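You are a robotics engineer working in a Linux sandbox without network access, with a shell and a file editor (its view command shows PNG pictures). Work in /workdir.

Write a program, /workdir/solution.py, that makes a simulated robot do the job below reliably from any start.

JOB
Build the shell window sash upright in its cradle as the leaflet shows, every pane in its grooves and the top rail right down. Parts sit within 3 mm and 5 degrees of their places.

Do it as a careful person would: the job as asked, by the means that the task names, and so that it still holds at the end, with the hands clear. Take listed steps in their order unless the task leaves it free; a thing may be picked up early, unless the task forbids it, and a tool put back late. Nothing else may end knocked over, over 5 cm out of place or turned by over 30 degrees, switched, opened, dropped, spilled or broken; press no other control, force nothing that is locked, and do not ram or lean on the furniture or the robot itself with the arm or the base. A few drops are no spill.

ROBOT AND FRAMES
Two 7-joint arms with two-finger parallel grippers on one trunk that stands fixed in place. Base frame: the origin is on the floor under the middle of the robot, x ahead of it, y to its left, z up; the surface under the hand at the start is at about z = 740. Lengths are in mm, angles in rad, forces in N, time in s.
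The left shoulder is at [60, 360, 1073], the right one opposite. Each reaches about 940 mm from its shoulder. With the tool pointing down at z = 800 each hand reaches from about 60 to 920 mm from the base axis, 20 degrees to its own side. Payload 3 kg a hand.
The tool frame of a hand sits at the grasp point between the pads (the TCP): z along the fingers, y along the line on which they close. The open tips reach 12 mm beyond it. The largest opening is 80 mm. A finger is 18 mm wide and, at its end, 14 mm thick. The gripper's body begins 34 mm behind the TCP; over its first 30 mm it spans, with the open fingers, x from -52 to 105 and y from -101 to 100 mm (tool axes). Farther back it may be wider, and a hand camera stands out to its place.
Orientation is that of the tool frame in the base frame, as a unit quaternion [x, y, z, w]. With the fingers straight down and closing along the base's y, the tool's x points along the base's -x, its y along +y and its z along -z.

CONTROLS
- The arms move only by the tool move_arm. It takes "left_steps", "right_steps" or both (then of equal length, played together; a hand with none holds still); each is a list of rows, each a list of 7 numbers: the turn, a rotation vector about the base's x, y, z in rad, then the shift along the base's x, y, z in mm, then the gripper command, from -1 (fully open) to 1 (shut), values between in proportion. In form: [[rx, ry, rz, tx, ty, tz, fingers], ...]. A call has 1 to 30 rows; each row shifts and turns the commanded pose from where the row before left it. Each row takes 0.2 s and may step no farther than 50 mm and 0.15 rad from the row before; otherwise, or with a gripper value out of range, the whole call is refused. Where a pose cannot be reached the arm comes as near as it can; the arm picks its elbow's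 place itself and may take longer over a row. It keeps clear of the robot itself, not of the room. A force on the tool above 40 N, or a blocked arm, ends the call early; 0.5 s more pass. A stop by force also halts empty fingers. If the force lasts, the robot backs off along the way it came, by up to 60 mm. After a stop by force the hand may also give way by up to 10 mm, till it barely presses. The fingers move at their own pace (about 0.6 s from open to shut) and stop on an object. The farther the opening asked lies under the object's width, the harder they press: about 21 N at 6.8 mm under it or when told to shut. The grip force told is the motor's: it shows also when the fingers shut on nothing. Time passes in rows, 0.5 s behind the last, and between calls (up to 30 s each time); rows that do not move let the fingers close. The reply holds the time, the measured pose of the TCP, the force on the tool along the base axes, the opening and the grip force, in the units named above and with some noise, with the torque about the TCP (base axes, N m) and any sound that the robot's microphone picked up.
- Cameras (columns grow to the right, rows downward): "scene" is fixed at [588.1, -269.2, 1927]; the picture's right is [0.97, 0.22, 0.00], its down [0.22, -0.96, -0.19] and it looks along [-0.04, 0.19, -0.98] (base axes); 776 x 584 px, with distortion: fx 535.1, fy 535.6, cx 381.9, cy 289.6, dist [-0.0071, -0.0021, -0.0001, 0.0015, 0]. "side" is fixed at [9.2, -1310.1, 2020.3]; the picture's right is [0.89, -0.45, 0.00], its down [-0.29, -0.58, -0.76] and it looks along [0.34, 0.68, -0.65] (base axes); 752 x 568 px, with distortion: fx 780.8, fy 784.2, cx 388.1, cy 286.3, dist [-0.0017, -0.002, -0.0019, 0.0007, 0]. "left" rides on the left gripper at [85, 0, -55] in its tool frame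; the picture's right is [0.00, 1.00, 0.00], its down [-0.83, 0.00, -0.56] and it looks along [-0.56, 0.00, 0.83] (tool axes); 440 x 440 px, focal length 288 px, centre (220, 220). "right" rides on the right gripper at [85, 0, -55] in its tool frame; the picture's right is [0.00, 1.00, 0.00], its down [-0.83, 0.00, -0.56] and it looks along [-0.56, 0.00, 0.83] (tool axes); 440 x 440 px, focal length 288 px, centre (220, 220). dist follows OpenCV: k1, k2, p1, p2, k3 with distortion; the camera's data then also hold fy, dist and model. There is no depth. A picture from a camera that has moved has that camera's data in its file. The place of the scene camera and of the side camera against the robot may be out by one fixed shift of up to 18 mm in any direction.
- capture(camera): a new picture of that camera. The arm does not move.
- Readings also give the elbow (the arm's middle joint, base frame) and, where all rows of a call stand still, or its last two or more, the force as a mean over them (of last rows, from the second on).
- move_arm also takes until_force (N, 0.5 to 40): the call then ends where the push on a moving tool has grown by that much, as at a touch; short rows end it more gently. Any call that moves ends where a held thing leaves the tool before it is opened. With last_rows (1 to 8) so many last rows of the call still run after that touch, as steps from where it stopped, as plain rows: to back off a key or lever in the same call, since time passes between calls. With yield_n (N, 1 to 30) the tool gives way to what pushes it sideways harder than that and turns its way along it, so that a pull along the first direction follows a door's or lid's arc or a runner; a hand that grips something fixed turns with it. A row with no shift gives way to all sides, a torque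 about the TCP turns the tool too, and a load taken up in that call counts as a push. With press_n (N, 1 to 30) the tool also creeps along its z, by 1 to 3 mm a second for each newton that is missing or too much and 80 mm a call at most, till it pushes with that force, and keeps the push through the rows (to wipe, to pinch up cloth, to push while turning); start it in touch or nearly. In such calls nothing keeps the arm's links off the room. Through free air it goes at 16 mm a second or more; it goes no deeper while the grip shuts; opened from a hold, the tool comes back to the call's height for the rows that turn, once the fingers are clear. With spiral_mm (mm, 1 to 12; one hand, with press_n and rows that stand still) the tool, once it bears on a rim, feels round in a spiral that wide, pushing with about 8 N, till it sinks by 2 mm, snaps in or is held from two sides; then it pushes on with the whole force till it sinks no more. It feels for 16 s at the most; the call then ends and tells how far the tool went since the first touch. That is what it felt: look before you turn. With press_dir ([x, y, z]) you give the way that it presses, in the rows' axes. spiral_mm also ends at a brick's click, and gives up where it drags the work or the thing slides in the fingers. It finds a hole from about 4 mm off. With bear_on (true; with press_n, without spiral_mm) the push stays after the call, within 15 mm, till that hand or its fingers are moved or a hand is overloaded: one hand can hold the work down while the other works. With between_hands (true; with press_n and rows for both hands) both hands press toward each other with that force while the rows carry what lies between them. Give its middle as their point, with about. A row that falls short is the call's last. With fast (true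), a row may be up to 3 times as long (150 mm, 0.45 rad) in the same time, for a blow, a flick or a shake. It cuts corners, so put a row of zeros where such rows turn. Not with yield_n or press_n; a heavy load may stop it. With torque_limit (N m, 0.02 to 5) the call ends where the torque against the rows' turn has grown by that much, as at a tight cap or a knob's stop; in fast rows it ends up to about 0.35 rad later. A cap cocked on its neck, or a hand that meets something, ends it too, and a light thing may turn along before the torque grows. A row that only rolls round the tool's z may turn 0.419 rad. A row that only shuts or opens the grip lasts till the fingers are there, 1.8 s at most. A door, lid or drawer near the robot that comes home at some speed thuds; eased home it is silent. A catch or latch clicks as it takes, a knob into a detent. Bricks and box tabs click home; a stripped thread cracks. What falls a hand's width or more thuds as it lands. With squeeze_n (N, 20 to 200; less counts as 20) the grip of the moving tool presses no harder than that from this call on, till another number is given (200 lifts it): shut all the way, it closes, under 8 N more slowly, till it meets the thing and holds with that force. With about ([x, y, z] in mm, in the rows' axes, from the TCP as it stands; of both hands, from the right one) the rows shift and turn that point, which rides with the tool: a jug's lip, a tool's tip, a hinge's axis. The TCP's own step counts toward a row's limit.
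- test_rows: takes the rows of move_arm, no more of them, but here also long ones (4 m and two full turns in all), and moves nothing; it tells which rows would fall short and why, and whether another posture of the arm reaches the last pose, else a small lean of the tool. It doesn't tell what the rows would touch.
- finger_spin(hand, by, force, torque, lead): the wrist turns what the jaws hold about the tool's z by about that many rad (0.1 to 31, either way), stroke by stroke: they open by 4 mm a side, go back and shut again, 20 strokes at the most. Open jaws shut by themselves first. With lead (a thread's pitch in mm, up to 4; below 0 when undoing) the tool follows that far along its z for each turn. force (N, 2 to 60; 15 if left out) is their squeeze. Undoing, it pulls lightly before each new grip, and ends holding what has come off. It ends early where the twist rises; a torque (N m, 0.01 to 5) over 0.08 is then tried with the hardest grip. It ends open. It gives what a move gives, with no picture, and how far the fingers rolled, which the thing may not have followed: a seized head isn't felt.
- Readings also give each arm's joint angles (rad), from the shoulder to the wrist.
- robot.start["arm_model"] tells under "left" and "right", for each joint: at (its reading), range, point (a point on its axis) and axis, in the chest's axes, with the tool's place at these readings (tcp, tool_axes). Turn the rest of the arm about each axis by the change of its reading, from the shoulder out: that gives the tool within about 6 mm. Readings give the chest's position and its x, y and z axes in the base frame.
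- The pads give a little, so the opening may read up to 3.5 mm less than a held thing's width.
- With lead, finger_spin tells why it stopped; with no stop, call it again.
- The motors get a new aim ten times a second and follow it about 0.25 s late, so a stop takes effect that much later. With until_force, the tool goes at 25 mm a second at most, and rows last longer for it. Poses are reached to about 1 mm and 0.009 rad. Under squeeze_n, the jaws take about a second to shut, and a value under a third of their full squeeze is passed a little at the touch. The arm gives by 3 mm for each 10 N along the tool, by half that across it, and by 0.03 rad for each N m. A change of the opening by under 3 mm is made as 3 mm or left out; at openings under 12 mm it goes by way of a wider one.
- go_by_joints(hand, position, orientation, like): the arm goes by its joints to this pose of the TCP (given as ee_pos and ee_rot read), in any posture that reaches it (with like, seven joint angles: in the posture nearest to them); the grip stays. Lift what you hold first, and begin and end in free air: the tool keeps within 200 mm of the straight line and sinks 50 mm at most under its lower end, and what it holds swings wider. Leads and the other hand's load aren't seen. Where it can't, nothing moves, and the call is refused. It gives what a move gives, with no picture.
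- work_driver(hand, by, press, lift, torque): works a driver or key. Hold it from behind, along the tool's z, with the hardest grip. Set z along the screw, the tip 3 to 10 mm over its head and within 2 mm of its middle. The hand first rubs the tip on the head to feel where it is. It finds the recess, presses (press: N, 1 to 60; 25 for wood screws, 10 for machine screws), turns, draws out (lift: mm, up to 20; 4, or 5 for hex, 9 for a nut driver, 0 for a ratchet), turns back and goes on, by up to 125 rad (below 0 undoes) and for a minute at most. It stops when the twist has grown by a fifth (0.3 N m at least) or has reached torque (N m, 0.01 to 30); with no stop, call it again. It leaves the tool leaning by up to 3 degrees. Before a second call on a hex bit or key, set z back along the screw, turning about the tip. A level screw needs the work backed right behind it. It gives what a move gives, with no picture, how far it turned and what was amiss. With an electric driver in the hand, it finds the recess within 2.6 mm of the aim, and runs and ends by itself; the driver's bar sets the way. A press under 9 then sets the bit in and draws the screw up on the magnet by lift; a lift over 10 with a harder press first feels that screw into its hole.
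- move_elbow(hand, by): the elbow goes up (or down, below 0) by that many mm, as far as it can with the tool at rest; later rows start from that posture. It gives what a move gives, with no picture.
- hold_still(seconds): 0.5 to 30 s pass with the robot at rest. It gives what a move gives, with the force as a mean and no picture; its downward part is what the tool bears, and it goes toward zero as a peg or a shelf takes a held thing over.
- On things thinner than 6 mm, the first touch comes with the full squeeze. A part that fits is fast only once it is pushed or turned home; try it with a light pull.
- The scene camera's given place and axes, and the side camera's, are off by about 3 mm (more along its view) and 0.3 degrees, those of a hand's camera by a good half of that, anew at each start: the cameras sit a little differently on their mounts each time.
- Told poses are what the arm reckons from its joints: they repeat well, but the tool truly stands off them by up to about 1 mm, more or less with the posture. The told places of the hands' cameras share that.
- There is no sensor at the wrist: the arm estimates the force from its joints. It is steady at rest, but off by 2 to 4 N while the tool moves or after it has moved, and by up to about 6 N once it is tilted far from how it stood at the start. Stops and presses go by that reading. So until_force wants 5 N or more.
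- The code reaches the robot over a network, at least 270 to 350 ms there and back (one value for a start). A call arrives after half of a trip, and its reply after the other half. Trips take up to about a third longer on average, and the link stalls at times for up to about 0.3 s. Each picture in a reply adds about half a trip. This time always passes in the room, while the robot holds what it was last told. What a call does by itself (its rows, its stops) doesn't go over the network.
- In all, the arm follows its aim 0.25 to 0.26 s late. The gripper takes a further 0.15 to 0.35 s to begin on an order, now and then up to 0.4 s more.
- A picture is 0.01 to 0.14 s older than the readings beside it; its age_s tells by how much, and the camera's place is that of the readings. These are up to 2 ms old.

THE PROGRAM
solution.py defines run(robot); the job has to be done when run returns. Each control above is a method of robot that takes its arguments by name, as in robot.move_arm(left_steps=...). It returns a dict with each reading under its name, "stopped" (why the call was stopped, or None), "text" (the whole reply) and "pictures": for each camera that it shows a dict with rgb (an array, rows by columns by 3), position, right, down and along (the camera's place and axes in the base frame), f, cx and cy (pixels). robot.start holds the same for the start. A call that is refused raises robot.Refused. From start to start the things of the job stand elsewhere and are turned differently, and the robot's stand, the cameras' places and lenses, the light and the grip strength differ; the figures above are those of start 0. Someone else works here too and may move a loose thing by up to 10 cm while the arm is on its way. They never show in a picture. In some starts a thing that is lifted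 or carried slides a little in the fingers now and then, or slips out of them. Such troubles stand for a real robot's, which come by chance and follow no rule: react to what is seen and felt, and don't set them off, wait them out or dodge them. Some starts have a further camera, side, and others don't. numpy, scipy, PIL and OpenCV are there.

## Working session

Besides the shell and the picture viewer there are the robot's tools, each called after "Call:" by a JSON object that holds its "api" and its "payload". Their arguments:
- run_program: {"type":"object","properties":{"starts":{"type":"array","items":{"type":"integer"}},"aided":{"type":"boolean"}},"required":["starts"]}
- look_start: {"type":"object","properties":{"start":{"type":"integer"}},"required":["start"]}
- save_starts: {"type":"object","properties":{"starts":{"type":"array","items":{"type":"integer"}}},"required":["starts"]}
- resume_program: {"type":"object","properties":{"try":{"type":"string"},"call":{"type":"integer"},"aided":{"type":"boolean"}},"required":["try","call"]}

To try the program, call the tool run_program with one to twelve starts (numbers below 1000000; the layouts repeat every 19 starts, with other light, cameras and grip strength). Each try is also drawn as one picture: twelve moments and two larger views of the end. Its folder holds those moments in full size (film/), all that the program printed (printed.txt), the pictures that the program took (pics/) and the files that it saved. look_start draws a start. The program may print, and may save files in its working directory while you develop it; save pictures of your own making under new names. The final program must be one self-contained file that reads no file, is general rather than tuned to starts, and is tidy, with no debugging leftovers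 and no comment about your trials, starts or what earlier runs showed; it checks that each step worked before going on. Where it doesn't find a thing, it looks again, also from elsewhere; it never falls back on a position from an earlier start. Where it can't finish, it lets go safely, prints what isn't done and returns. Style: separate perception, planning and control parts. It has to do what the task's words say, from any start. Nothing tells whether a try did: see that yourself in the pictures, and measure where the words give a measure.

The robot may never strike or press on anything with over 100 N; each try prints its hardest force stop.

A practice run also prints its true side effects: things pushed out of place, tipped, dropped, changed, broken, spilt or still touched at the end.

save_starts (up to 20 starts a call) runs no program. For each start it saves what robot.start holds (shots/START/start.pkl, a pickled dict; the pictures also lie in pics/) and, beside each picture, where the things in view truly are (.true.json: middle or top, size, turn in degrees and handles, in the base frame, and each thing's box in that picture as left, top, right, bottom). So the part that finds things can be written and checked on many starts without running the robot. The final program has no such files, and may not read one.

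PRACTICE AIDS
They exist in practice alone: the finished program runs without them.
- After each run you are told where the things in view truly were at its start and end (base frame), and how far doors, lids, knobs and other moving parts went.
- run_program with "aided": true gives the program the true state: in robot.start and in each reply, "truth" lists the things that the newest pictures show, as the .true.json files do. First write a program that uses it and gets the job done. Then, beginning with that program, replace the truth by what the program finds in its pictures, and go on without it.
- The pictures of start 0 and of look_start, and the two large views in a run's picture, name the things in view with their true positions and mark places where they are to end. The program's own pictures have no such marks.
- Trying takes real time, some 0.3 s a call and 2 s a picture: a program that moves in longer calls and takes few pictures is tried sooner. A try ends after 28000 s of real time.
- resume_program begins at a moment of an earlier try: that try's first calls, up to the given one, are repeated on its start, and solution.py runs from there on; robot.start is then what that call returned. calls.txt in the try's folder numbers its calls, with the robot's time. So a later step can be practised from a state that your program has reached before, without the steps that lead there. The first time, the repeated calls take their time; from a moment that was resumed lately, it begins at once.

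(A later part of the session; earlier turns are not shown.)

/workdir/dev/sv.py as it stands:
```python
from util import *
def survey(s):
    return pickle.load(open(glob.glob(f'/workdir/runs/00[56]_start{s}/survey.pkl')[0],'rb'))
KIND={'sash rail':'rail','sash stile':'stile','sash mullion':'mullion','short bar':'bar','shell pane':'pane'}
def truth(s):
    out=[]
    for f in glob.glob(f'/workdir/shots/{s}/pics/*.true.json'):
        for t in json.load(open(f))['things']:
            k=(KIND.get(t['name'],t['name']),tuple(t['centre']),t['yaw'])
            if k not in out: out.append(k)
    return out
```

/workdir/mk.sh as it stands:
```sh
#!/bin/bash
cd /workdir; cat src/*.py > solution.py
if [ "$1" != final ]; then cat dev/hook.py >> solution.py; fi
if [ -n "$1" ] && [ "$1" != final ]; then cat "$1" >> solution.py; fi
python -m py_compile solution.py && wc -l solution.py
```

```bash
cd /workdir; cat src/41_eyes.py src/42_job.py
```

```text
# =============================================================================
# Control: looking
# =============================================================================

STOCK = ["rail"] * 2 + ["stile"] * 2 + ["mullion"] * 3 + ["bar"] * 4 + ["pane"] * 8
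OVERVIEW = {"right": [(480, -60), (790, -60), (790, -460), (480, -460)], "left": [(480, 330), (790, 330)]}
FROM_ABOVE = [(450, 0, 10), (450, 0, 20), (450, 0, 30)]
ASLANT = [(distance, yaw, slope) for distance in (430, 500) for slope in (25, 35) for yaw in (40, -40, 20, -20)]
FROM_THE_FRONT = sorted(itertools.product((320, 350, 390, 440), (0, 8, 15, 22, 30, 42, 55), (70, 63, 77, 55)),
                        key=lambda stance: (stance[0] - 320) / 60 + stance[1] / 12 + abs(stance[2] - 70) / 14)


class Lookout:
    """Takes the pictures that keep the belief about the world true."""

    def __init__(self, hands):
        self.hands = hands

    @property
    def world(self):
        return self.hands.world

    def overview(self, stances):
        views = []
        for side, targets in OVERVIEW.items():
            hand = self.hands[side]
            self.hands.park(self.hands.other(hand))
            views += [self.hands.look_at(hand, (x, y, TABLE), stances) for x, y in targets]
        return [view for view in views if view]

    def survey(self):
        """Finds the fixtures and the parts."""
        views = []
        for stances in (FROM_ABOVE, ASLANT):
            views += self.overview(stances)
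            fixtures = find_fixtures(views)
            if len(fixtures) == 3:
                fixtures["margin"] = Thing("margin", fixtures["cradle"].pose)
                panes = [Thing("pane", fixtures["rack"].pose @ slot) for slot in RACK_SLOTS]
                self.hands.world = World(fixtures, panes)
                self.take_stock(views, stances is ASLANT)
                if not self.missing():
                    return
        if self.world is None:
            raise Setback("the cradle, the rack or the leaflet was not found")

    def missing(self):
        """The kinds of the parts whose whereabouts are unknown."""
        kinds = list(STOCK)
        for part in self.world.things() + [hand.part for hand in self.hands if hand.part]:
            if part.kind in kinds:
                kinds.remove(part.kind)
        return kinds

    def find_again(self, hand, part):
        """Looks at a loose part from the hand that is over it.  Tells whether it is there."""
        world, views = self.world, [self.hands.look(hand)]
        if part.racked:
            fit = fit_rack(world.rack.pose, world.slots, PANE_CLOSE_UP, views, (), 7)
            if fit.clarity > CLEAR_RACK:
                world.move_rack(fit.pose)
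            return fit.clarity > CLEAR_RACK
        fit = refit(part, views, screens_of(world.things(), part), 2.5)
        if fit.good(0.6):
            part.pose = fit.pose
        else:
            world.loose.remove(part)
        return fit.good(0.6)

    def check_rack(self, views):
        """Looks for the rack if the views show that it is not where it was."""
        world = self.world
        others = world.things([world.rack] + world.panes)
        fit = fit_rack(world.rack.pose, world.slots, SHAPES["pane"], views, screens_of(others), 0)
        if fit.count > 100 and fit.clarity < CLEAR_RACK + 0.1:
            fit = max(fit, find_rack(views, world.slots, others, heading(world.rack.pose)), key=lambda one: one.clarity)
        if fit.count > 100 and fit.clarity > CLEAR_RACK:
            world.move_rack(fit.pose)

    def take_stock(self, views, heaped=False):
        """Strikes off the lying parts that are not where they were, and looks for all that are missing:
        on the table and, if they may be heaped, on top of other things."""
        world = self.world
        self.check_rack(views)
        for part in [part for part in world.loose if not part.racked]:
            fit = refit(part, views, screens_of(world.things(), part), 2.5)
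            if fit.good(0.6, 30):
                part.pose = fit.pose
            elif fit.count >= 30:
                world.loose.remove(part)
        for level in (17, 32, 48) if heaped else (17,):
            if set(self.missing()) - {"pane"}:
                self.enter(find_wood(views, self.missing(), world.things(), level))
        if "pane" in self.missing():
            self.find_end()
            self.enter(find_panes(views, self.missing().count("pane"), world.things(), world.end))
        for part in world.loose:
            if part.fallen:
                part.pose = facing_out(part.pose)

    def enter(self, found):
        """Takes finds into the world; those that are faint or lie oddly only if a closer look bears them out."""
        self.world.loose += found
        for part, support in found.items():
            if (support < 0.75 or not part.lies_flat or part.on_its_side) and not self.inspect(part):
                self.world.loose.remove(part)

    def inspect(self, part):
        """Looks at a find from close by.  Tells whether it is there."""
        sideways = part.kind == "stile" and part.on_its_side
        yaws = np.degrees(sorted(wrap(heading(part.pose) + deg([90, -90, 60, -60, 120, -120, 30, -30])), key=abs))
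        stances = list(itertools.product((260, 340), yaws, (45, 35) if sideways or part.racked else (20, 35, 5)))
        others = self.world.things([part])
        for hand in sorted(self.hands, key=lambda one: -OUTWARD[one.side] * part.centre[1]):
            self.hands.park(self.hands.other(hand))
            view = self.hands.look_at(hand, part.centre, stances)
            fit = (fit_in_slot if part.racked else refit)(part, [view] if view else [], screens_of(others), 4.0)
            if fit.good(0.75) and (not part.fallen or is_fallen_pane(fit.pose, [view], others, self.world.end)):
                part.pose = fit.pose
                pose = turned_to_groove(part, view, screens_of(others)) if sideways else fit.pose
                if pose is not None:
                    part.pose = pose
                    return True
        return False

    def find_end(self):
        """Finds the table's left end, if that is not known yet."""
        world, hand = self.world, self.hands["left"]
        for stances in (FROM_ABOVE, ASLANT):
            if world.end == np.inf:
                view = self.hands.look_at(hand, world.cradle.centre + (-230, 560, 0), stances)
                if view:
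                    world.end = find_table_end(view, world.cradle.centre + (-270, 300, 0), screens_of(world.things()))

    def look_round(self, point):
        """Takes stock of what lies round a point.  Returns the views."""
        hand = self.hands["left" if point[1] > 0 else "right"]
        self.hands.park(self.hands.other(hand))
        views = [self.hands.look_at(hand, (*point[:2], TABLE), [(400, 0, 10)] + FROM_ABOVE + ASLANT)]
        views = [view for view in views if view]
        self.take_stock(views)
        return views

    def look_everywhere(self, views):
        """Adds to the views till no part is missing."""
        for stances in (FROM_ABOVE, ASLANT):
            if self.missing():
                views = views + self.overview(stances)
                self.take_stock(views, stances is ASLANT)

    def search(self, point):
        self.look_everywhere(self.look_round(point))

    def align(self, view):
        """Sets a view right against what stands of the sash.  Tells whether that worked."""
        world = self.world
        members = [(part.shape, place.pose) for place, part in world.built.items() if part.kind != "pane"]
        screens = [part for part in world.built.values() if part.kind == "pane"] + [world.cradle] * bool(members)
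        held = [(hand.part.shape, hand.pose @ hand.in_hand) for hand in self.hands if hand.part]
        sash = Shape.joined(members or [(world.cradle.shape, np.eye(4))])
        return align_view(view, sash, world.cradle.pose, screens_of(screens) + held)

    def watch(self, hand, place, skip=0):
        """A picture of a place from the front."""
        target = self.world.goal(place)[:3, 3] + (0, 0, 0.5 * place.rise - 30 * (place.kind in ("stile", "mullion")))
        stances = [(distance, -OUTWARD[hand.side] * yaw, slope)
                   for distance, yaw, slope in FROM_THE_FRONT if yaw >= skip]
        view = self.hands.look_at(hand, target, stances)
        if view:
            self.align(view)
        return view

    def locate_held(self, hand, place, attempt):
        """Where the held part is against the sash, as a pose in the tool frame."""
        outside = self.watch(self.hands.other(hand), place, 22 * (attempt % 3 == 2))
        own = self.hands.look(hand)
        aligned = self.align(own)
        views = [outside] if outside else []
        if hand.part.kind != "pane" and (aligned or not views):
            views.append(own)
        if not views:
            return hand.in_hand
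        fit = fit_held(hand.part, own.tool @ hand.in_hand, own.tool, views, screens_of(self.world.things()))
        if not fit.good(0.55, 20):
            return None
        if fit.good(0.75, 20):
            hand.in_hand = inverse(own.tool) @ fit.pose
        return inverse(hand.pose) @ fit.pose

    def height(self, hand, place):
        """How far a built part stands above its place; None if the hand's camera can't find it there."""
        heights, from_the_front = [], (hand.pose @ CAMERA_IN_TOOL)[2, 2] > -0.65
        for skip in (None, 22, 0) if from_the_front else (0, 22):
            view = self.hands.look(hand) if skip is None else self.watch(hand, place, skip)
            if view and (skip is not None or self.align(view)):
                height = height_above(self.world.built[place], place.entry + 4, view, self.world.things())
                heights += [] if height is None else [height]
            if len(heights) == 2 or min(heights, default=np.inf) < place.play:
                break
        return min(heights, default=None)


# =============================================================================
# Control: the job
# =============================================================================

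class Builder:
    """Works through the leaflet's steps."""

    def __init__(self, robot):
        self.hands = Hands(robot)
        self.lookout = Lookout(self.hands)
        self.planner = Planner({hand.side: hand.arm for hand in self.hands})
        self.steps = leaflet_steps()
        self.standing_high = []
        self.misses = collections.Counter()

    @property
    def world(self):
        return self.hands.world

    # ---- loose parts ----

    def approach(self, way):
        """Brings the hand to the part and, unless the camera is then edge on to it, looks at it again."""
        hand, part = self.hands[way.side], way.part
        if hand.drift > 0.6:
            self.hands.park(hand)
        hand.opening = way.opening
        self.hands.travel(hand, way.before(LOOK_RISE), way.take)
        if not way.sidelong and not self.lookout.find_again(hand, part):
            raise Setback(f"a {part.kind} was not where it had been")
        way.take = part.pose @ inverse(way.in_hand)

    def take(self, way):
        hand, part = self.hands[way.side], way.part
        self.approach(way)
        hand.go(way.before(32))
        trouble = "the fingers met something on the way to"
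        if hand.touch(way.take, 9) < 2.5:
            hand.set_fingers(0)
            trouble = None if hand.width > 0.35 and -3.6 < hand.width - way.width < 2 else "the fingers closed amiss at"
        if trouble:
            self.misses[part] += 1
            if part.racked and self.misses[part] > 1 and hand.width <= 0.35:
                self.world.loose.remove(part)
            hand.set_fingers(max(way.opening, min(hand.width + 10, 80)))
            hand.go(way.before(LOOK_RISE))
            raise Setback(f"{trouble} a {part.kind}")
        hand.part, hand.in_hand = part, way.in_hand
        self.world.loose.remove(part)

    def release(self, hand):
        hand.part = None
        hand.set_fingers(min(hand.width + 12, 80))
        hand.go(raised(hand.aim, 70), 35.0)

    def lay_down(self, way):
        """Sets the part down.  A pane then falls over, and has to be looked for."""
        hand, part = self.hands[way.side], way.part
        self.hands.travel(hand, way.hover, way.put)
        hand.touch(raised(way.put, -0.5), 8)
        part.pose = Thing(part.kind, way.goal).flat
        self.world.loose += [part] * (part.kind != "pane")
        self.release(hand)

    def drag(self, way):
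        hand, part = self.hands[way.side], way.part
        self.approach(way)
        hand.set_fingers(0)
        hand.go(raised(way.take, 25))
        hand.touch(raised(way.take, -3), 7)
        if (hand.pose - way.take)[2, 3] < (5 if part.lies_flat else 15):
            hand.wipe(way.put, 10)
            part.pose = way.goal
        hand.go(raised(hand.aim, LOOK_RISE))
        self.lookout.search(part.centre)

    # ---- building ----

    def build_in(self, way):
        hand, place, world = self.hands[way.side], way.place, self.world
        flip = inverse(world.goal(place)) @ way.goal
        self.hands.travel(hand, way.hover, way.put)
        for attempt in range(8):
            in_hand = self.lookout.locate_held(hand, place, attempt)
            if in_hand is None:
                continue
            seat = world.goal(place) @ flip @ inverse(in_hand)
            lift = self.planner.least_lift(way, seat, place.slide, world.room())
            if lift is None:
                hand.go(raised(hand.aim, 30))
                raise Setback(f"the {place.name} lies badly in the hand")
            hand.feel([world.cradle.pose @ pose @ flip @ inverse(in_hand) for pose in place.path(lift, attempt)], 12)
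            if hand.pose[2, 3] - seat[2, 3] < place.slide + 1:
                world.built[place] = Thing(place.kind, world.goal(place))
                self.release(hand)
                if self.seat(place, self.hands.other(hand)):
                    return
                way.part.pose = world.goal(place)
                raise Setback(f"the {place.name} is not in its place")
            hand.go(moved_to(hand.aim, z=seat[2, 3] + place.rise), 10.0)
        self.misses[place] += 1
        raise Setback(f"the {place.name} did not go in")

    def seat(self, place, watcher):
        """Checks that a part is right down, and presses it if it is not.  Where no finger gets at it,
        the parts that follow push it down.  Tells whether the part is there at all."""
        height = self.lookout.height(watcher, place)
        for _ in range(3):
            hand = height is not None and height >= place.play and self.press(place, height)
            if hand:
                height = self.lookout.height(self.hands.other(hand), place)
            else:
                break
        if height is None:
            del self.world.built[place]
            return False
        self.standing_high = [place] * int(height > place.play + 1)
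        return True

    def press(self, place, height):
        """Presses a built part down with the shut fingertips.  Returns the hand that did it, if one could."""
        part, hand = self.world.built[place], None
        for along, forward in {"rail": [(114, 0), (-114, 0), (38, 0)], "bar": [(0, 6)]}.get(place.kind, [(0, 0)]):
            point = moved_to(self.world.cradle.pose @ shift(along, forward) @ place.pose, z=part.top + height)[:3, 3]
            found = self.planner.pressing(self.world, part, point, height + 3)
            if found:
                hand, tool = self.hands[found[0]], found[1]
                hand.opening = 0.0
                self.hands.travel(hand, raised(tool, 80), raised(tool, -height))
                hand.go(raised(tool, 15))
                hand.touch(raised(tool, -height - 7), 7 if place.kind == "pane" else 20)
                hand.go(raised(tool, 80))
        return hand

    # ---- the order of things ----

    def attempt(self, way):
        """Makes one move of the job; if it goes wrong, frees the hand and finds out how things lie."""
        try:
            if way.drags:
                self.drag(way)
            else:
                self.take(way)
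                (self.build_in if way.place else self.lay_down)(way)
        except Setback as setback:
            print(setback)
            self.planner.failed.append(way)
            self.recover(way, setback)

    def recover(self, way, setback):
        hand, part = self.hands[way.side], way.part
        for attempt in range(4):
            try:
                if isinstance(setback, Slip):
                    return self.trace(way)
                if hand.part and part.kind == "pane" and attempt < 2:
                    return self.build_in(way)
                if hand.part:
                    self.put_back(way)
                return self.lookout.search(part.centre)
            except Setback as another:
                setback = another
                print(setback)
        raise Setback(f"the {part.kind} could not be dealt with")

    def trace(self, way):
        """Finds a part that has slipped.  It may lie near the hand, have dropped back into its slot, lie anywhere,
        or have dropped into its place."""
        hand, part, world = self.hands[way.side], way.part, self.world
        point = hand.pose[:3, 3]
        views = self.lookout.look_round(point)
        if part.racked and "pane" in self.lookout.missing() and norm((point - part.centre)[:2]) < 25:
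            world.loose.append(part)
            self.lookout.inspect(part)
        self.lookout.look_everywhere(views)
        if way.place and part.kind in self.lookout.missing() and norm((point - way.put[:3, 3])[:2]) < 25:
            world.built[way.place] = Thing(part.kind, world.goal(way.place))
            self.seat(way.place, self.hands.other(hand))

    def put_back(self, way):
        """Lays a held part down where it came from, or else on a free spot."""
        world, part, way.in_hand = self.world, way.part, self.hands[way.side].in_hand
        spots = itertools.islice(self.planner.free_spots(world, part), 60)
        for pose in itertools.chain([] if part.kind == "pane" else [part.pose], spots):
            if self.planner.laying(way, pose, world.room()) < np.inf:
                return self.lay_down(way)
        raise Setback(f"there is no spot on which to put the {part.kind} down")

    def fill(self, steps):
        """Fills the places of the first of the steps."""
        places, searches, views = steps[0], 0, []
        for _ in range(4 * len(places) + 10):
            empty = [place for place in places if place not in self.world.built]
            if not empty:
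                return
            if any(self.misses[place] > 3 for place in empty):
                break
            first = empty == places and places[0].kind in ("stile", "mullion")
            way = first and self.planner.clearing(self.world, steps) or self.planner.next_way(self.world, empty)
            if way:
                views = []
                self.attempt(way)
            elif searches < 2:
                searches += 1
                views += self.lookout.overview((FROM_ABOVE, ASLANT)[searches - 1])
                self.lookout.take_stock(views, searches == 2)
            else:
                raise Setback(f"no part can be brought to the place of the {empty[0].name}")
        raise Setback(f"there were too many setbacks at the {empty[0].name}")

    def build(self):
        self.lookout.survey()
        for index in range(len(self.steps)):
            self.fill(self.steps[index:])

    def withdraw(self):
        """Sets down what the hands still hold, well away from the table's edges, and takes them away."""
        for hand in sorted(self.hands, key=lambda one: one.part is None) * 2:
            try:
                if hand.part:
                    inland = moved_to(hand.aim, self.world.lane - 50, self.world.cradle.centre[1])
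                    hand.move(self.hands.route(hand, inland) or [])
                    hand.touch(moved_to(hand.aim, z=TABLE), 8)
                    self.release(hand)
                self.hands.park(hand)
            except Setback as setback:
                print(setback)

    def undone(self):
        empty = [place for step in self.steps for place in step if not self.world or place not in self.world.built]
        return [place.name for place in self.standing_high + empty]


def run(robot):
    builder = Builder(robot)
    try:
        builder.build()
    except Setback as setback:
        print("Giving up:", setback)
    builder.withdraw()
    print("Not done: " + ", ".join(builder.undone()) if builder.undone() else "The sash is built.")
```

```bash
cd /workdir/dev; (OMP_NUM_THREADS=1 timeout 550 python p1.py f 3 4 5 6 7 8 9 10 > o0.txt 2>&1 &  OMP_NUM_THREADS=1 timeout 550 python p1.py f 11 12 13 14 15 16 17 18 > o1.txt 2>&1; wait); cat o0.txt o1.txt | awk '{print $1,$2,$NF}'; cat hook.py
```

```text
3 10s/2 tl:r0c0
4 8s/1 tl:l0c0
5 28s/10 tl:r0c0
6 10s/3 tl:l0c0
7 21s/3 tl:l0c0
8 13s/2 tl:l0c0
9 11s/2 tl:l0c0
10 17s/3 tl:l0c0
11 16s/5 tl:r0c0
12 11s/2 tl:l0c0
13 11s/6 tl:r0c0
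14 21s/7 tl:l0c0
15 15s/5 tl:r0c0
16 15s/3 tl:l0c0
17 15s/7 tl:r0c0
18 11s/1 tl:l0c0


# ---- development logging ----
import pickle as _pk, time as _time, traceback as _tb, inspect as _insp, base64 as _b64, zlib as _zl
_plain_run = run
_LOG = open('log.txt', 'w'); _EV = open('events.pkl', 'wb'); _N = [0]; _T = [0.0]; _TRUTH = [None]; _W0 = _time.time(); _STATE = None; _STOP = None
np.set_printoptions(precision=1, suppress=True, linewidth=220)
def _log(*a):
    print(f'[{_N[0]} t{_T[0]:.0f}]', *a, file=_LOG, flush=True)
def _ev(*a):
    _pk.dump((_N[0],) + a, _EV); _EV.flush()
class _Done(Exception): pass
_print = print
def print(*a, **k):
    _print(*a, **k)
    if not k: _print(f'[{_N[0]} t{_T[0]:.0f}] PRINT', *a, file=_LOG, flush=True)
class _Robot:
    def __init__(s, r):
        s.r = r; s.start = r.start; s.Refused = r.Refused
        if _STATE: s.start = {**_STATE['start'], **{k: v for k, v in r.start.items() if k != 'pictures'}}; _N[0] = _STATE['n']
        _ev('start', s.start)
    def __getattr__(s, name):
        def call(**k):
            _N[0] += 1
            try: r = getattr(s.r, name)(**k)
            except s.Refused as e: _log('REFUSED', name, e); raise
            _T[0] = r.get('time', _T[0]); _ev('call', name, k, r)
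            if r.get('truth'): _TRUTH[0] = r['truth']
            extra = [l[:110] for l in r['text'].split('\n') if not l.startswith(('left_', 'right_', 'time', 'chest', 'left joints', 'right joints', 'taken', 'truth', 'hardest press')) and 'stops so far' not in l]
            if name != 'capture' and (r.get('stopped') or extra): _log(name, {a: b for a, b in k.items() if 'steps' not in a and a not in ('like', 'position', 'orientation')}, '|'.join(extra)[:300])
            return r
        return call
def _truth(kind, p):
    near = [x for x in (_TRUTH[0] or []) if kind in x['name'] and norm(np.array(x['centre']) - p) < 25]
    return f" truth-fit {np.array(near[0]['centre']) - p}" if near else ''
_fit = fit_shape
def fit_shape(shape, guess, sigma, views, screens=(), search=True):
    f = _fit(shape, guess, sigma, views, screens, search)
    kind = next((k for k, v in SHAPES.items() if v is shape), 'sash'); who = _insp.stack(0); who = next(x.function for x in who[1:] if x.function not in ('fit_along', 'refit', 'fit_rack', '<listcomp>', '<genexpr>', 'rolled', 'fit'))
    if len(views) <= 2 and who not in ('fit_lying', 'find_rack', 'find_fixtures', 'take_stock', 'find_panes', 'find_table_end'):
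        d = difference(guess, f.pose)
        _log(' fit', who, kind, f'v{len(views)} {f.support:.2f}/{f.crosswise:.2f}/{f.clarity:.2f}/{f.count}', (f.pose - guess)[:3, 3], np.degrees(guess[:3, :3] @ d[3:]), _truth(kind, f.pose[:3, 3]))
        _ev('fit', who, kind, guess, f.pose, [v.pose for v in views], f.support)
    return f
def _wrap(cls, name, before=None, after=None):
    g = getattr(cls, name)
    def f(self, *a, **k):
        if before: before(self, *a, **k)
        try: r = g(self, *a, **k)
        except Setback as e:
            if not getattr(e, 'seen', 0): e.seen = 1; _log('SETBACK', e)
            raise
        if after: after(self, r, *a, **k)
        return r
    setattr(cls, name, f)
def _state(s):
    w = s.world
    return dict(n=_N[0], fixtures={k: t.pose for k, t in w.fixtures.items()}, loose=[(t.kind, t.pose) for t in w.loose], built=[p.name for p in w.built],
                end=w.end, hands={h.side: (h.mount, h.aim, h.opening) for h in s.hands})
def _way(s, w):
    what = w.place.name if w.place else f'{"drag" if w.drags else "aside"} {w.part.kind} to {w.goal[:3, 3]}'
    _log('==', what, w.side, 'from', w.part.centre, f'tilt {np.degrees(np.arccos(min(1, -w.take[2, 2]))):.0f} cost {w.cost:.1f} lift {w.lift} open {w.opening} cpu {_time.process_time():.0f} wall {_time.time() - _W0:.0f}')
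    _ev('state', _state(s))
    if _STOP and _STOP in what: raise _Done
def _restore(s, r, robot):
    if _STATE:
        places = {p.name: p for step in s.steps for p in step}
        w = s.hands.world = World({k: Thing(k, p) for k, p in _STATE['fixtures'].items()}, [Thing(*x) for x in _STATE['loose']], end=_STATE.get('end', np.inf))
        for n in _STATE['built']: w.built[places[n]] = Thing(places[n].kind, w.goal(places[n]))
        for h in s.hands: h.mount, h.aim, h.opening = _STATE['hands'][h.side]
_survey = Lookout.survey
Lookout.survey = lambda s: None if _STATE else _survey(s)
def _stock(s, r, *a):
    _log('stock', ' '.join(f'{t.kind}{t.centre.round()}' + ('' if t.kind not in STOCK or t.lies_flat and t.pose[2, 2] > .9 else f'p{np.degrees(np.arcsin(t.pose[2, 0])):.0f}r{np.degrees(roll_of(t.pose)):.0f}') for t in s.world.things() if t.kind not in ('pane', 'margin', 'leaflet', 'cradle') and t not in s.world.built.values()), 'missing', s.missing())
_wrap(Builder, '__init__', None, _restore)
_wrap(Builder, 'attempt', _way)
_wrap(Builder, 'press', lambda s, p, h: _log('PRESS', p.name, h))
_wrap(Lookout, 'take_stock', None, _stock)
_wrap(Lookout, 'height', None, lambda s, r, h, p: _log(' height', p.name, r if r is None else round(r, 1)))
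_wrap(Lookout, 'watch', None, lambda s, r, h, p, *a: _log(' watch', r and (r.eye, np.degrees(np.arctan2(r.pose[1, 2], r.pose[0, 2])).round())))
_wrap(Hand, 'feel', None, lambda s, r, p, f: _log(' feel', f, (s.pose - p[-1])[:3, 3], np.degrees(rotvec(s.pose @ inverse(p[-1]))), 'F', s.readings[s.side + '_ft_force']))
_wrap(Hand, 'set_fingers', None, lambda s, r, o: o or _log(' fingers', s.width, s.readings[s.side + '_grip_force']))
def run(robot):
    try: _plain_run(_Robot(robot))
    except _Done: pass
    except Exception: _log(_tb.format_exc()); print(_tb.format_exc()[-600:])
    _log('end wall', round(_time.time() - _W0))
```

```bash
cd /workdir; ./mk.sh; df -h /workdir | tail -1; ls runs | tail -5
```

```text
2364 solution.py
/dev/vda        252G  2.0G   80G   3% /
018_start2
019_start2
020_start52
021_start7
022_start1
```

Call:
{"api": "run_program", "payload": {"starts": [58,59,60,61,62,63,64,65]}}

```text
start 58: the program ran to its end; ended at 948 s after 358 calls; force stops 0; side effects: none; picture: runs/023_start58/film.png
truly, at the start (base frame, mm): sash rail middle [516.0, -6.0, 754.0], turned -87.0 degrees; sash rail middle [744.0, -5.0, 754.0], turned -101.0 degrees; sash stile middle [415.0, -254.0, 753.0], turned 73.0 degrees; sash mullion middle [838.0, -102.0, 748.0], turned 94.0 degrees; sash mullion middle [724.0, -292.0, 748.0], turned -89.0 degrees; sash mullion middle [783.0, -360.0, 748.0], turned -78.0 degrees; sash stile middle [651.0, -313.0, 753.0], turned -91.0 degrees; shell pane middle [490.0, 442.0, 779.0], turned -77.0 degrees; shell pane middle [509.0, 356.0, 779.0], turned -77.0 degrees; shell pane middle [545.0, 454.0, 779.0], turned -77.0 degrees; shell pane middle [564.0, 368.0, 779.0], turned -77.0 degrees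; shell pane middle [599.0, 466.0, 779.0], turned -77.0 degrees; shell pane middle [619.0, 381.0, 779.0], turned -77.0 degrees; shell pane middle [654.0, 479.0, 779.0], turned -77.0 degrees; shell pane middle [673.0, 393.0, 779.0], turned -77.0 degrees; short bar middle [844.0, 328.0, 747.0], turned 7.0 degrees
truly, at the end (base frame, mm): sash rail middle [633.0, 50.0, 769.0], turned -90.0 degrees; sash rail middle [633.0, 50.0, 930.0], turned -90.0 degrees; sash stile middle [633.0, 207.0, 849.0], turned 31.0 degrees; sash mullion middle [633.0, 126.0, 849.0], turned 0.0 degrees; sash mullion middle [633.0, 50.0, 849.0], turned -179.0 degrees; sash mullion middle [633.0, -26.0, 849.0], turned -26.0 degrees; sash stile middle [633.0, -108.0, 849.0], turned 85.0 degrees; shell pane middle [633.0, 164.0, 812.0], turned -89.0 degrees; shell pane middle [634.0, 88.0, 812.0], turned -90.0 degrees; shell pane middle [633.0, 12.0, 812.0], turned -90.0 degrees; shell pane middle [633.0, -64.0, 812.0], turned -90.0 degrees; shell pane middle [634.0, 164.0, 885.0], turned -90.0 degrees; shell pane middle [634.0, 88.0, 885.0], turned -90.0 degrees; shell pane middle [634.0, 11.0, 885.0], turned -90.0 degrees; shell pane middle [634.0, -65.0, 885.0], turned -90.0 degrees; short bar middle [633.0, 88.0, 849.0], turned -90.0 degrees
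The sash is built.

start 59: the program ran to its end; ended at 1008 s after 376 calls; force stops 0; side effects: none; picture: runs/023_start59/film.png
truly, at the start (base frame, mm): sash rail middle [489.0, 33.0, 754.0], turned -102.0 degrees; sash rail middle [657.0, -97.0, 754.0], turned -91.0 degrees; sash stile middle [826.0, -423.0, 753.0], turned 80.0 degrees; sash mullion middle [526.0, -318.0, 748.0], turned -20.0 degrees; sash mullion middle [583.0, -447.0, 748.0], turned -139.0 degrees; sash mullion middle [749.0, -194.0, 748.0], turned -63.0 degrees; sash stile middle [495.0, -216.0, 753.0], turned 176.0 degrees; shell pane middle [574.0, 356.0, 779.0], turned -69.0 degrees; shell pane middle [606.0, 274.0, 779.0], turned -69.0 degrees; shell pane middle [626.0, 376.0, 779.0], turned -69.0 degrees; shell pane middle [658.0, 294.0, 779.0], turned -69.0 degrees; shell pane middle [678.0, 397.0, 779.0], turned -69.0 degrees; shell pane middle [710.0, 314.0, 779.0], turned -69.0 degrees; shell pane middle [731.0, 417.0, 779.0], turned -69.0 degrees; shell pane middle [762.0, 335.0, 779.0], turned -69.0 degrees; short bar middle [376.0, 239.0, 747.0], turned 170.0 degrees
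truly, at the end (base frame, mm): sash rail middle [583.0, -1.0, 769.0], turned -90.0 degrees; sash rail middle [583.0, -1.0, 930.0], turned -90.0 degrees; sash stile middle [583.0, 156.0, 849.0], turned -92.0 degrees; sash mullion middle [583.0, 75.0, 849.0], turned 180.0 degrees; sash mullion middle [583.0, -1.0, 849.0], turned 105.0 degrees; sash mullion middle [583.0, -76.0, 849.0], turned -55.0 degrees; sash stile middle [583.0, -158.0, 849.0], turned -88.0 degrees; shell pane middle [583.0, 114.0, 812.0], turned -90.0 degrees; shell pane middle [583.0, 38.0, 812.0], turned -90.0 degrees; shell pane middle [583.0, -38.0, 812.0], turned -90.0 degrees; shell pane middle [582.0, -115.0, 812.0], turned -90.0 degrees; shell pane middle [583.0, 114.0, 885.0], turned -90.0 degrees; shell pane middle [584.0, 37.0, 885.0], turned -90.0 degrees; short bar middle [583.0, 114.0, 849.0], turned 90.0 degrees; short bar middle [583.0, -114.0, 849.0], turned -90.0 degrees; short bar middle [583.0, -38.0, 849.0], turned -90.0 degrees
the mullion slipped out of the right hand
the pane slipped out of the left hand
The sash is built.

start 60: the program ran to its end; ended at 958 s after 355 calls; force stops 0; side effects: none; picture: runs/023_start60/film.png
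truly, at the start (base frame, mm): sash rail middle [498.0, 57.0, 754.0], turned -94.0 degrees; sash rail middle [656.0, 88.0, 754.0], turned -85.0 degrees; sash stile middle [369.0, -212.0, 753.0], turned 20.0 degrees; sash mullion middle [598.0, -268.0, 748.0], turned 80.0 degrees; sash mullion middle [720.0, -215.0, 748.0], turned -92.0 degrees; sash mullion middle [844.0, -282.0, 748.0], turned 77.0 degrees; sash stile middle [437.0, -414.0, 753.0], turned -131.0 degrees; shell pane middle [496.0, 422.0, 779.0], turned -85.0 degrees; shell pane middle [505.0, 335.0, 779.0], turned -85.0 degrees; shell pane middle [552.0, 427.0, 779.0], turned -85.0 degrees; shell pane middle [560.0, 340.0, 779.0], turned -85.0 degrees; shell pane middle [608.0, 433.0, 779.0], turned -85.0 degrees; shell pane middle [616.0, 345.0, 779.0], turned -85.0 degrees; shell pane middle [663.0, 438.0, 779.0], turned -85.0 degrees; shell pane middle [672.0, 350.0, 779.0], turned -85.0 degrees; short bar middle [735.0, 14.0, 747.0], turned 67.0 degrees
truly, at the end (base frame, mm): sash rail middle [583.0, 50.0, 769.0], turned -90.0 degrees; sash rail middle [583.0, 50.0, 930.0], turned -90.0 degrees; sash stile middle [583.0, 207.0, 850.0], turned -90.0 degrees; sash mullion middle [583.0, 126.0, 849.0], turned -6.0 degrees; sash mullion middle [583.0, -26.0, 849.0], turned -16.0 degrees; sash mullion middle [583.0, 50.0, 849.0], turned 1.0 degrees; sash stile middle [583.0, -107.0, 850.0], turned -90.0 degrees; shell pane middle [583.0, 165.0, 812.0], turned -90.0 degrees; shell pane middle [583.0, 88.0, 812.0], turned -90.0 degrees; shell pane middle [582.0, 13.0, 812.0], turned -90.0 degrees; shell pane middle [583.0, -64.0, 812.0], turned -90.0 degrees; shell pane middle [582.0, 164.0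, 885.0], turned -90.0 degrees; shell pane middle [582.0, 89.0, 885.0], turned -90.0 degrees; shell pane middle [583.0, 12.0, 885.0], turned -90.0 degrees; shell pane middle [583.0, -64.0, 885.0], turned -90.0 degrees; short bar middle [583.0, 12.0, 849.0], turned 90.0 degrees
the fingers closed amiss at a stile
The sash is built.

start 61: the program ran to its end; ended at 317 s after 130 calls; force stops 0; side effects: none; picture: runs/023_start61/film.png
truly, at the start (base frame, mm): sash rail middle [545.0, -10.0, 754.0], turned -91.0 degrees; sash rail middle [720.0, 2.0, 754.0], turned -96.0 degrees; sash stile middle [588.0, -369.0, 753.0], turned -90.0 degrees; sash mullion middle [658.0, -308.0, 748.0], turned -92.0 degrees; sash mullion middle [724.0, -360.0, 748.0], turned -81.0 degrees; sash mullion middle [801.0, -348.0, 748.0], turned 77.0 degrees; sash stile middle [370.0, -307.0, 753.0], turned 149.0 degrees; shell pane middle [535.0, 346.0, 779.0], turned -86.0 degrees; shell pane middle [541.0, 258.0, 779.0], turned -86.0 degrees; shell pane middle [591.0, 350.0, 779.0], turned -86.0 degrees; shell pane middle [597.0, 262.0, 779.0], turned -86.0 degrees; shell pane middle [647.0, 354.0, 779.0], turned -86.0 degrees; shell pane middle [653.0, 266.0, 779.0], turned -86.0 degrees; shell pane middle [703.0, 358.0, 779.0], turned -86.0 degrees; shell pane middle [709.0, 270.0, 779.0], turned -86.0 degrees; short bar middle [779.0, 90.0, 747.0], turned 88.0 degrees
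truly, at the end (base frame, mm): sash rail middle [633.0, 0.0, 769.0], turned -90.0 degrees; sash rail middle [388.0, -34.0, 754.0], turned -90.0 degrees; sash stile middle [633.0, 158.0, 849.0], turned -89.0 degrees; sash mullion middle [658.0, -308.0, 748.0], turned -92.0 degrees; sash mullion middle [724.0, -360.0, 748.0], turned -81.0 degrees; sash mullion middle [801.0, -348.0, 748.0], turned 77.0 degrees; sash stile middle [333.0, -369.0, 753.0], turned 152.0 degrees; shell pane middle [535.0, 346.0, 779.0], turned -86.0 degrees; shell pane middle [541.0, 258.0, 779.0], turned -86.0 degrees; shell pane middle [591.0, 350.0, 779.0], turned -86.0 degrees; shell pane middle [597.0, 262.0, 779.0], turned -86.0 degrees; shell pane middle [647.0, 354.0, 779.0], turned -86.0 degrees; shell pane middle [653.0, 266.0, 779.0], turned -86.0 degrees; shell pane middle [703.0, 358.0, 779.0], turned -86.0 degrees; shell pane middle [709.0, 270.0, 779.0], turned -86.0 degrees; short bar middle [493.0, -69.0, 747.0], turned 90.0 degrees
the fingers closed amiss at a stile
no clear route for the left hand
no clear route for the left hand
no clear route for the left hand
no clear route for the left hand
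no clear route for the left hand
no clear route for the left hand
no clear route for the left hand
no clear route for the left hand
no clear route for the left hand
no clear route for the left hand
no clear route for the left hand
no clear route for the left hand
no clear route for the left hand
the left arm was stopped: out of reach
the left arm was stopped: out of reach
the left arm was stopped: out of reach
the left arm was stopped: out of reach
the left arm was stopped: out of reach
Giving up: the stile could not be dealt with
the left arm was stopped: out of reach
the left arm was stopped: out of reach
Not done: stile 2, mullion 1, mullion 2, mullion 3, lower pane 1, lower pane 2, lower pane 3, lower pane 4, short bar 1, short bar 2, short bar 3, short bar 4, upper pane 1, upper pane 2, upper pane 3, upper pane 4, top rail

start 62: the program ran to its end; ended at 1254 s after 437 calls; force stops 0; side effects: none; picture: runs/023_start62/film.png
truly, at the start (base frame, mm): sash rail middle [504.0, -123.0, 754.0], turned -89.0 degrees; sash rail middle [675.0, -113.0, 754.0], turned -89.0 degrees; sash stile middle [430.0, -406.0, 753.0], turned -133.0 degrees; sash mullion middle [673.0, -533.0, 748.0], turned 94.0 degrees; sash mullion middle [855.0, -556.0, 748.0], turned 101.0 degrees; sash mullion middle [763.0, -440.0, 748.0], turned -87.0 degrees; sash stile middle [542.0, -470.0, 753.0], turned -87.0 degrees; shell pane middle [491.0, 291.0, 779.0], turned -122.0 degrees; shell pane middle [445.0, 216.0, 779.0], turned -122.0 degrees; shell pane middle [539.0, 262.0, 779.0], turned -122.0 degrees; shell pane middle [492.0, 187.0, 779.0], turned -122.0 degrees; shell pane middle [586.0, 232.0, 779.0], turned -122.0 degrees; shell pane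 middle [540.0, 157.0, 779.0], turned -122.0 degrees; shell pane middle [634.0, 202.0, 779.0], turned -122.0 degrees; shell pane middle [587.0, 128.0, 779.0], turned -122.0 degrees; short bar middle [755.0, 184.0, 747.0], turned 159.0 degrees
truly, at the end (base frame, mm): sash rail middle [583.0, -149.0, 930.0], turned -90.0 degrees; sash rail middle [583.0, -150.0, 769.0], turned -90.0 degrees; sash stile middle [583.0, 8.0, 850.0], turned 79.0 degrees; sash mullion middle [583.0, -225.0, 849.0], turned -125.0 degrees; sash mullion middle [583.0, -149.0, 849.0], turned -84.0 degrees; sash mullion middle [583.0, -73.0, 850.0], turned -178.0 degrees; sash stile middle [583.0, -307.0, 850.0], turned 92.0 degrees; shell pane middle [584.0, -111.0, 812.0], turned 90.0 degrees; shell pane middle [583.0, -35.0, 812.0], turned -90.0 degrees; shell pane middle [583.0, -36.0, 885.0], turned 90.0 degrees; shell pane middle [583.0, -187.0, 812.0], turned 90.0 degrees; shell pane middle [583.0, -111.0, 885.0], turned 90.0 degrees; shell pane middle [583.0, -264.0, 812.0], turned -90.0 degrees; shell pane middle [583.0, -263.0, 885.0], turned -90.0 degrees; shell pane middle [583.0, -187.0, 885.0], turned 90.0 degrees; short bar middle [583.0, -111.0, 849.0], turned -90.0 degrees
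the stile slipped out of the left hand
the mullion slipped out of the right hand
The sash is built.

start 63: the program ran to its end; ended at 987 s after 365 calls; force stops 0; side effects: none; picture: runs/023_start63/film.png
truly, at the start (base frame, mm): sash rail middle [441.0, -88.0, 754.0], turned -87.0 degrees; sash rail middle [683.0, -153.0, 754.0], turned -87.0 degrees; sash stile middle [401.0, -393.0, 753.0], turned -111.0 degrees; sash mullion middle [778.0, -366.0, 748.0], turned -82.0 degrees; sash mullion middle [679.0, -448.0, 748.0], turned -98.0 degrees; sash mullion middle [733.0, -440.0, 748.0], turned -90.0 degrees; sash stile middle [534.0, -477.0, 753.0], turned -58.0 degrees; shell pane middle [458.0, 340.0, 779.0], turned -112.0 degrees; shell pane middle [425.0, 259.0, 779.0], turned -112.0 degrees; shell pane middle [510.0, 319.0, 779.0], turned -112.0 degrees; shell pane middle [477.0, 238.0, 779.0], turned -112.0 degrees; shell pane middle [562.0, 298.0, 779.0], turned -112.0 degrees; shell pane middle [528.0, 216.0, 779.0], turned -112.0 degrees; shell pane middle [614.0, 276.0, 779.0], turned -112.0 degrees; shell pane middle [580.0, 195.0, 779.0], turned -112.0 degrees; short bar middle [790.0, 31.0, 747.0], turned 89.0 degrees
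truly, at the end (base frame, mm): sash rail middle [583.0, -100.0, 769.0], turned -90.0 degrees; sash rail middle [583.0, -100.0, 930.0], turned -90.0 degrees; sash stile middle [583.0, -257.0, 849.0], turned 131.0 degrees; sash mullion middle [583.0, -176.0, 849.0], turned -170.0 degrees; sash mullion middle [583.0, -24.0, 850.0], turned 12.0 degrees; sash mullion middle [583.0, -100.0, 850.0], turned 176.0 degrees; sash stile middle [583.0, 57.0, 849.0], turned 101.0 degrees; shell pane middle [583.0, -62.0, 812.0], turned -90.0 degrees; shell pane middle [583.0, 14.0, 812.0], turned -90.0 degrees; shell pane middle [583.0, -214.0, 812.0], turned -90.0 degrees; shell pane middle [582.0, -137.0, 812.0], turned -90.0 degrees; shell pane middle [582.0, -62.0, 885.0], turned 90.0 degrees; shell pane middle [582.0, 15.0, 885.0], turned -90.0 degrees; shell pane middle [582.0, -214.0, 885.0], turned -90.0 degrees; shell pane middle [582.0, -138.0, 885.0], turned 90.0 degrees; short bar middle [582.0, 14.0, 849.0], turned 90.0 degrees
The sash is built.

start 64: the program ran to its end; ended at 1425 s after 437 calls; force stops 0; side effects: none; picture: runs/023_start64/film.png
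truly, at the start (base frame, mm): sash rail middle [568.0, -96.0, 754.0], turned -87.0 degrees; sash rail middle [706.0, -90.0, 754.0], turned -87.0 degrees; sash stile middle [523.0, -434.0, 753.0], turned 103.0 degrees; sash mullion middle [709.0, -442.0, 748.0], turned -89.0 degrees; sash mullion middle [382.0, -314.0, 748.0], turned 90.0 degrees; sash mullion middle [818.0, -442.0, 748.0], turned -50.0 degrees; sash stile middle [607.0, -404.0, 753.0], turned 97.0 degrees; shell pane middle [558.0, 353.0, 779.0], turned -120.0 degrees; shell pane middle [515.0, 277.0, 779.0], turned -120.0 degrees; shell pane middle [607.0, 326.0, 779.0], turned -120.0 degrees; shell pane middle [563.0, 249.0, 779.0], turned -120.0 degrees; shell pane middle [655.0, 298.0, 779.0], turned -120.0 degrees; shell pane middle [612.0, 221.0, 779.0], turned -120.0 degrees; shell pane middle [704.0, 270.0, 779.0], turned -120.0 degrees; shell pane middle [660.0, 194.0, 779.0], turned -120.0 degrees; short bar middle [858.0, 157.0, 747.0], turned -78.0 degrees
truly, at the end (base frame, mm): sash rail middle [633.0, -101.0, 769.0], turned -90.0 degrees; sash rail middle [706.0, -90.0, 754.0], turned -87.0 degrees; sash stile middle [633.0, 56.0, 849.0], turned -87.0 degrees; sash mullion middle [633.0, -101.0, 849.0], turned 174.0 degrees; sash mullion middle [633.0, -24.0, 849.0], turned -135.0 degrees; sash mullion middle [633.0, -177.0, 849.0], turned -177.0 degrees; sash stile middle [633.0, -258.0, 849.0], turned -91.0 degrees; shell pane middle [633.0, -62.0, 812.0], turned 90.0 degrees; shell pane middle [633.0, 14.0, 812.0], turned 90.0 degrees; shell pane middle [632.0, 13.0, 885.0], turned 90.0 degrees; shell pane middle [633.0, -138.0, 812.0], turned 90.0 degrees; shell pane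 middle [632.0, -62.0, 885.0], turned 90.0 degrees; shell pane middle [632.0, -215.0, 812.0], turned -90.0 degrees; shell pane middle [633.0, -215.0, 885.0], turned -90.0 degrees; shell pane middle [632.0, -139.0, 885.0], turned 90.0 degrees; short bar middle [632.0, -215.0, 849.0], turned -91.0 degrees
no clear route for the right hand
Giving up: no part can be brought to the place of the top rail
Not done: top rail

start 65: the program ran to its end; ended at 1035 s after 383 calls; force stops 0; side effects: none; picture: runs/023_start65/film.png
truly, at the start (base frame, mm): sash rail middle [494.0, -115.0, 754.0], turned -80.0 degrees; sash rail middle [669.0, -115.0, 754.0], turned -94.0 degrees; sash stile middle [337.0, -356.0, 753.0], turned -80.0 degrees; sash mullion middle [584.0, -466.0, 748.0], turned -61.0 degrees; sash mullion middle [681.0, -466.0, 748.0], turned -90.0 degrees; sash mullion middle [865.0, -395.0, 748.0], turned -34.0 degrees; sash stile middle [437.0, -536.0, 753.0], turned 111.0 degrees; shell pane middle [393.0, 311.0, 779.0], turned -101.0 degrees; shell pane middle [376.0, 225.0, 779.0], turned -101.0 degrees; shell pane middle [448.0, 300.0, 779.0], turned -101.0 degrees; shell pane middle [431.0, 214.0, 779.0], turned -101.0 degrees; shell pane middle [503.0, 289.0, 779.0], turned -101.0 degrees; shell pane middle [486.0, 203.0, 779.0], turned -101.0 degrees; shell pane middle [558.0, 278.0, 779.0], turned -101.0 degrees; shell pane middle [541.0, 191.0, 779.0], turned -101.0 degrees; short bar middle [800.0, 332.0, 747.0], turned 5.0 degrees
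truly, at the end (base frame, mm): sash rail middle [582.0, -101.0, 930.0], turned -90.0 degrees; sash rail middle [583.0, -101.0, 769.0], turned -90.0 degrees; sash stile middle [583.0, -258.0, 850.0], turned -94.0 degrees; sash mullion middle [583.0, -100.0, 849.0], turned -91.0 degrees; sash mullion middle [583.0, -24.0, 849.0], turned -96.0 degrees; sash mullion middle [583.0, -177.0, 850.0], turned 129.0 degrees; sash stile middle [583.0, 57.0, 849.0], turned -81.0 degrees; shell pane middle [582.0, -62.0, 812.0], turned -90.0 degrees; shell pane middle [582.0, 14.0, 812.0], turned -90.0 degrees; shell pane middle [583.0, -215.0, 812.0], turned -90.0 degrees; shell pane middle [583.0, -139.0, 812.0], turned -90.0 degrees; shell pane middle [583.0, -62.0, 885.0], turned -90.0 degrees; shell pane middle [582.0, 13.0, 885.0], turned -90.0 degrees; shell pane middle [583.0, -215.0, 885.0], turned -90.0 degrees; shell pane middle [583.0, -139.0, 885.0], turned -90.0 degrees; short bar middle [583.0, -138.0, 849.0], turned -90.0 degrees
the fingers closed amiss at a mullion
The sash is built.
```

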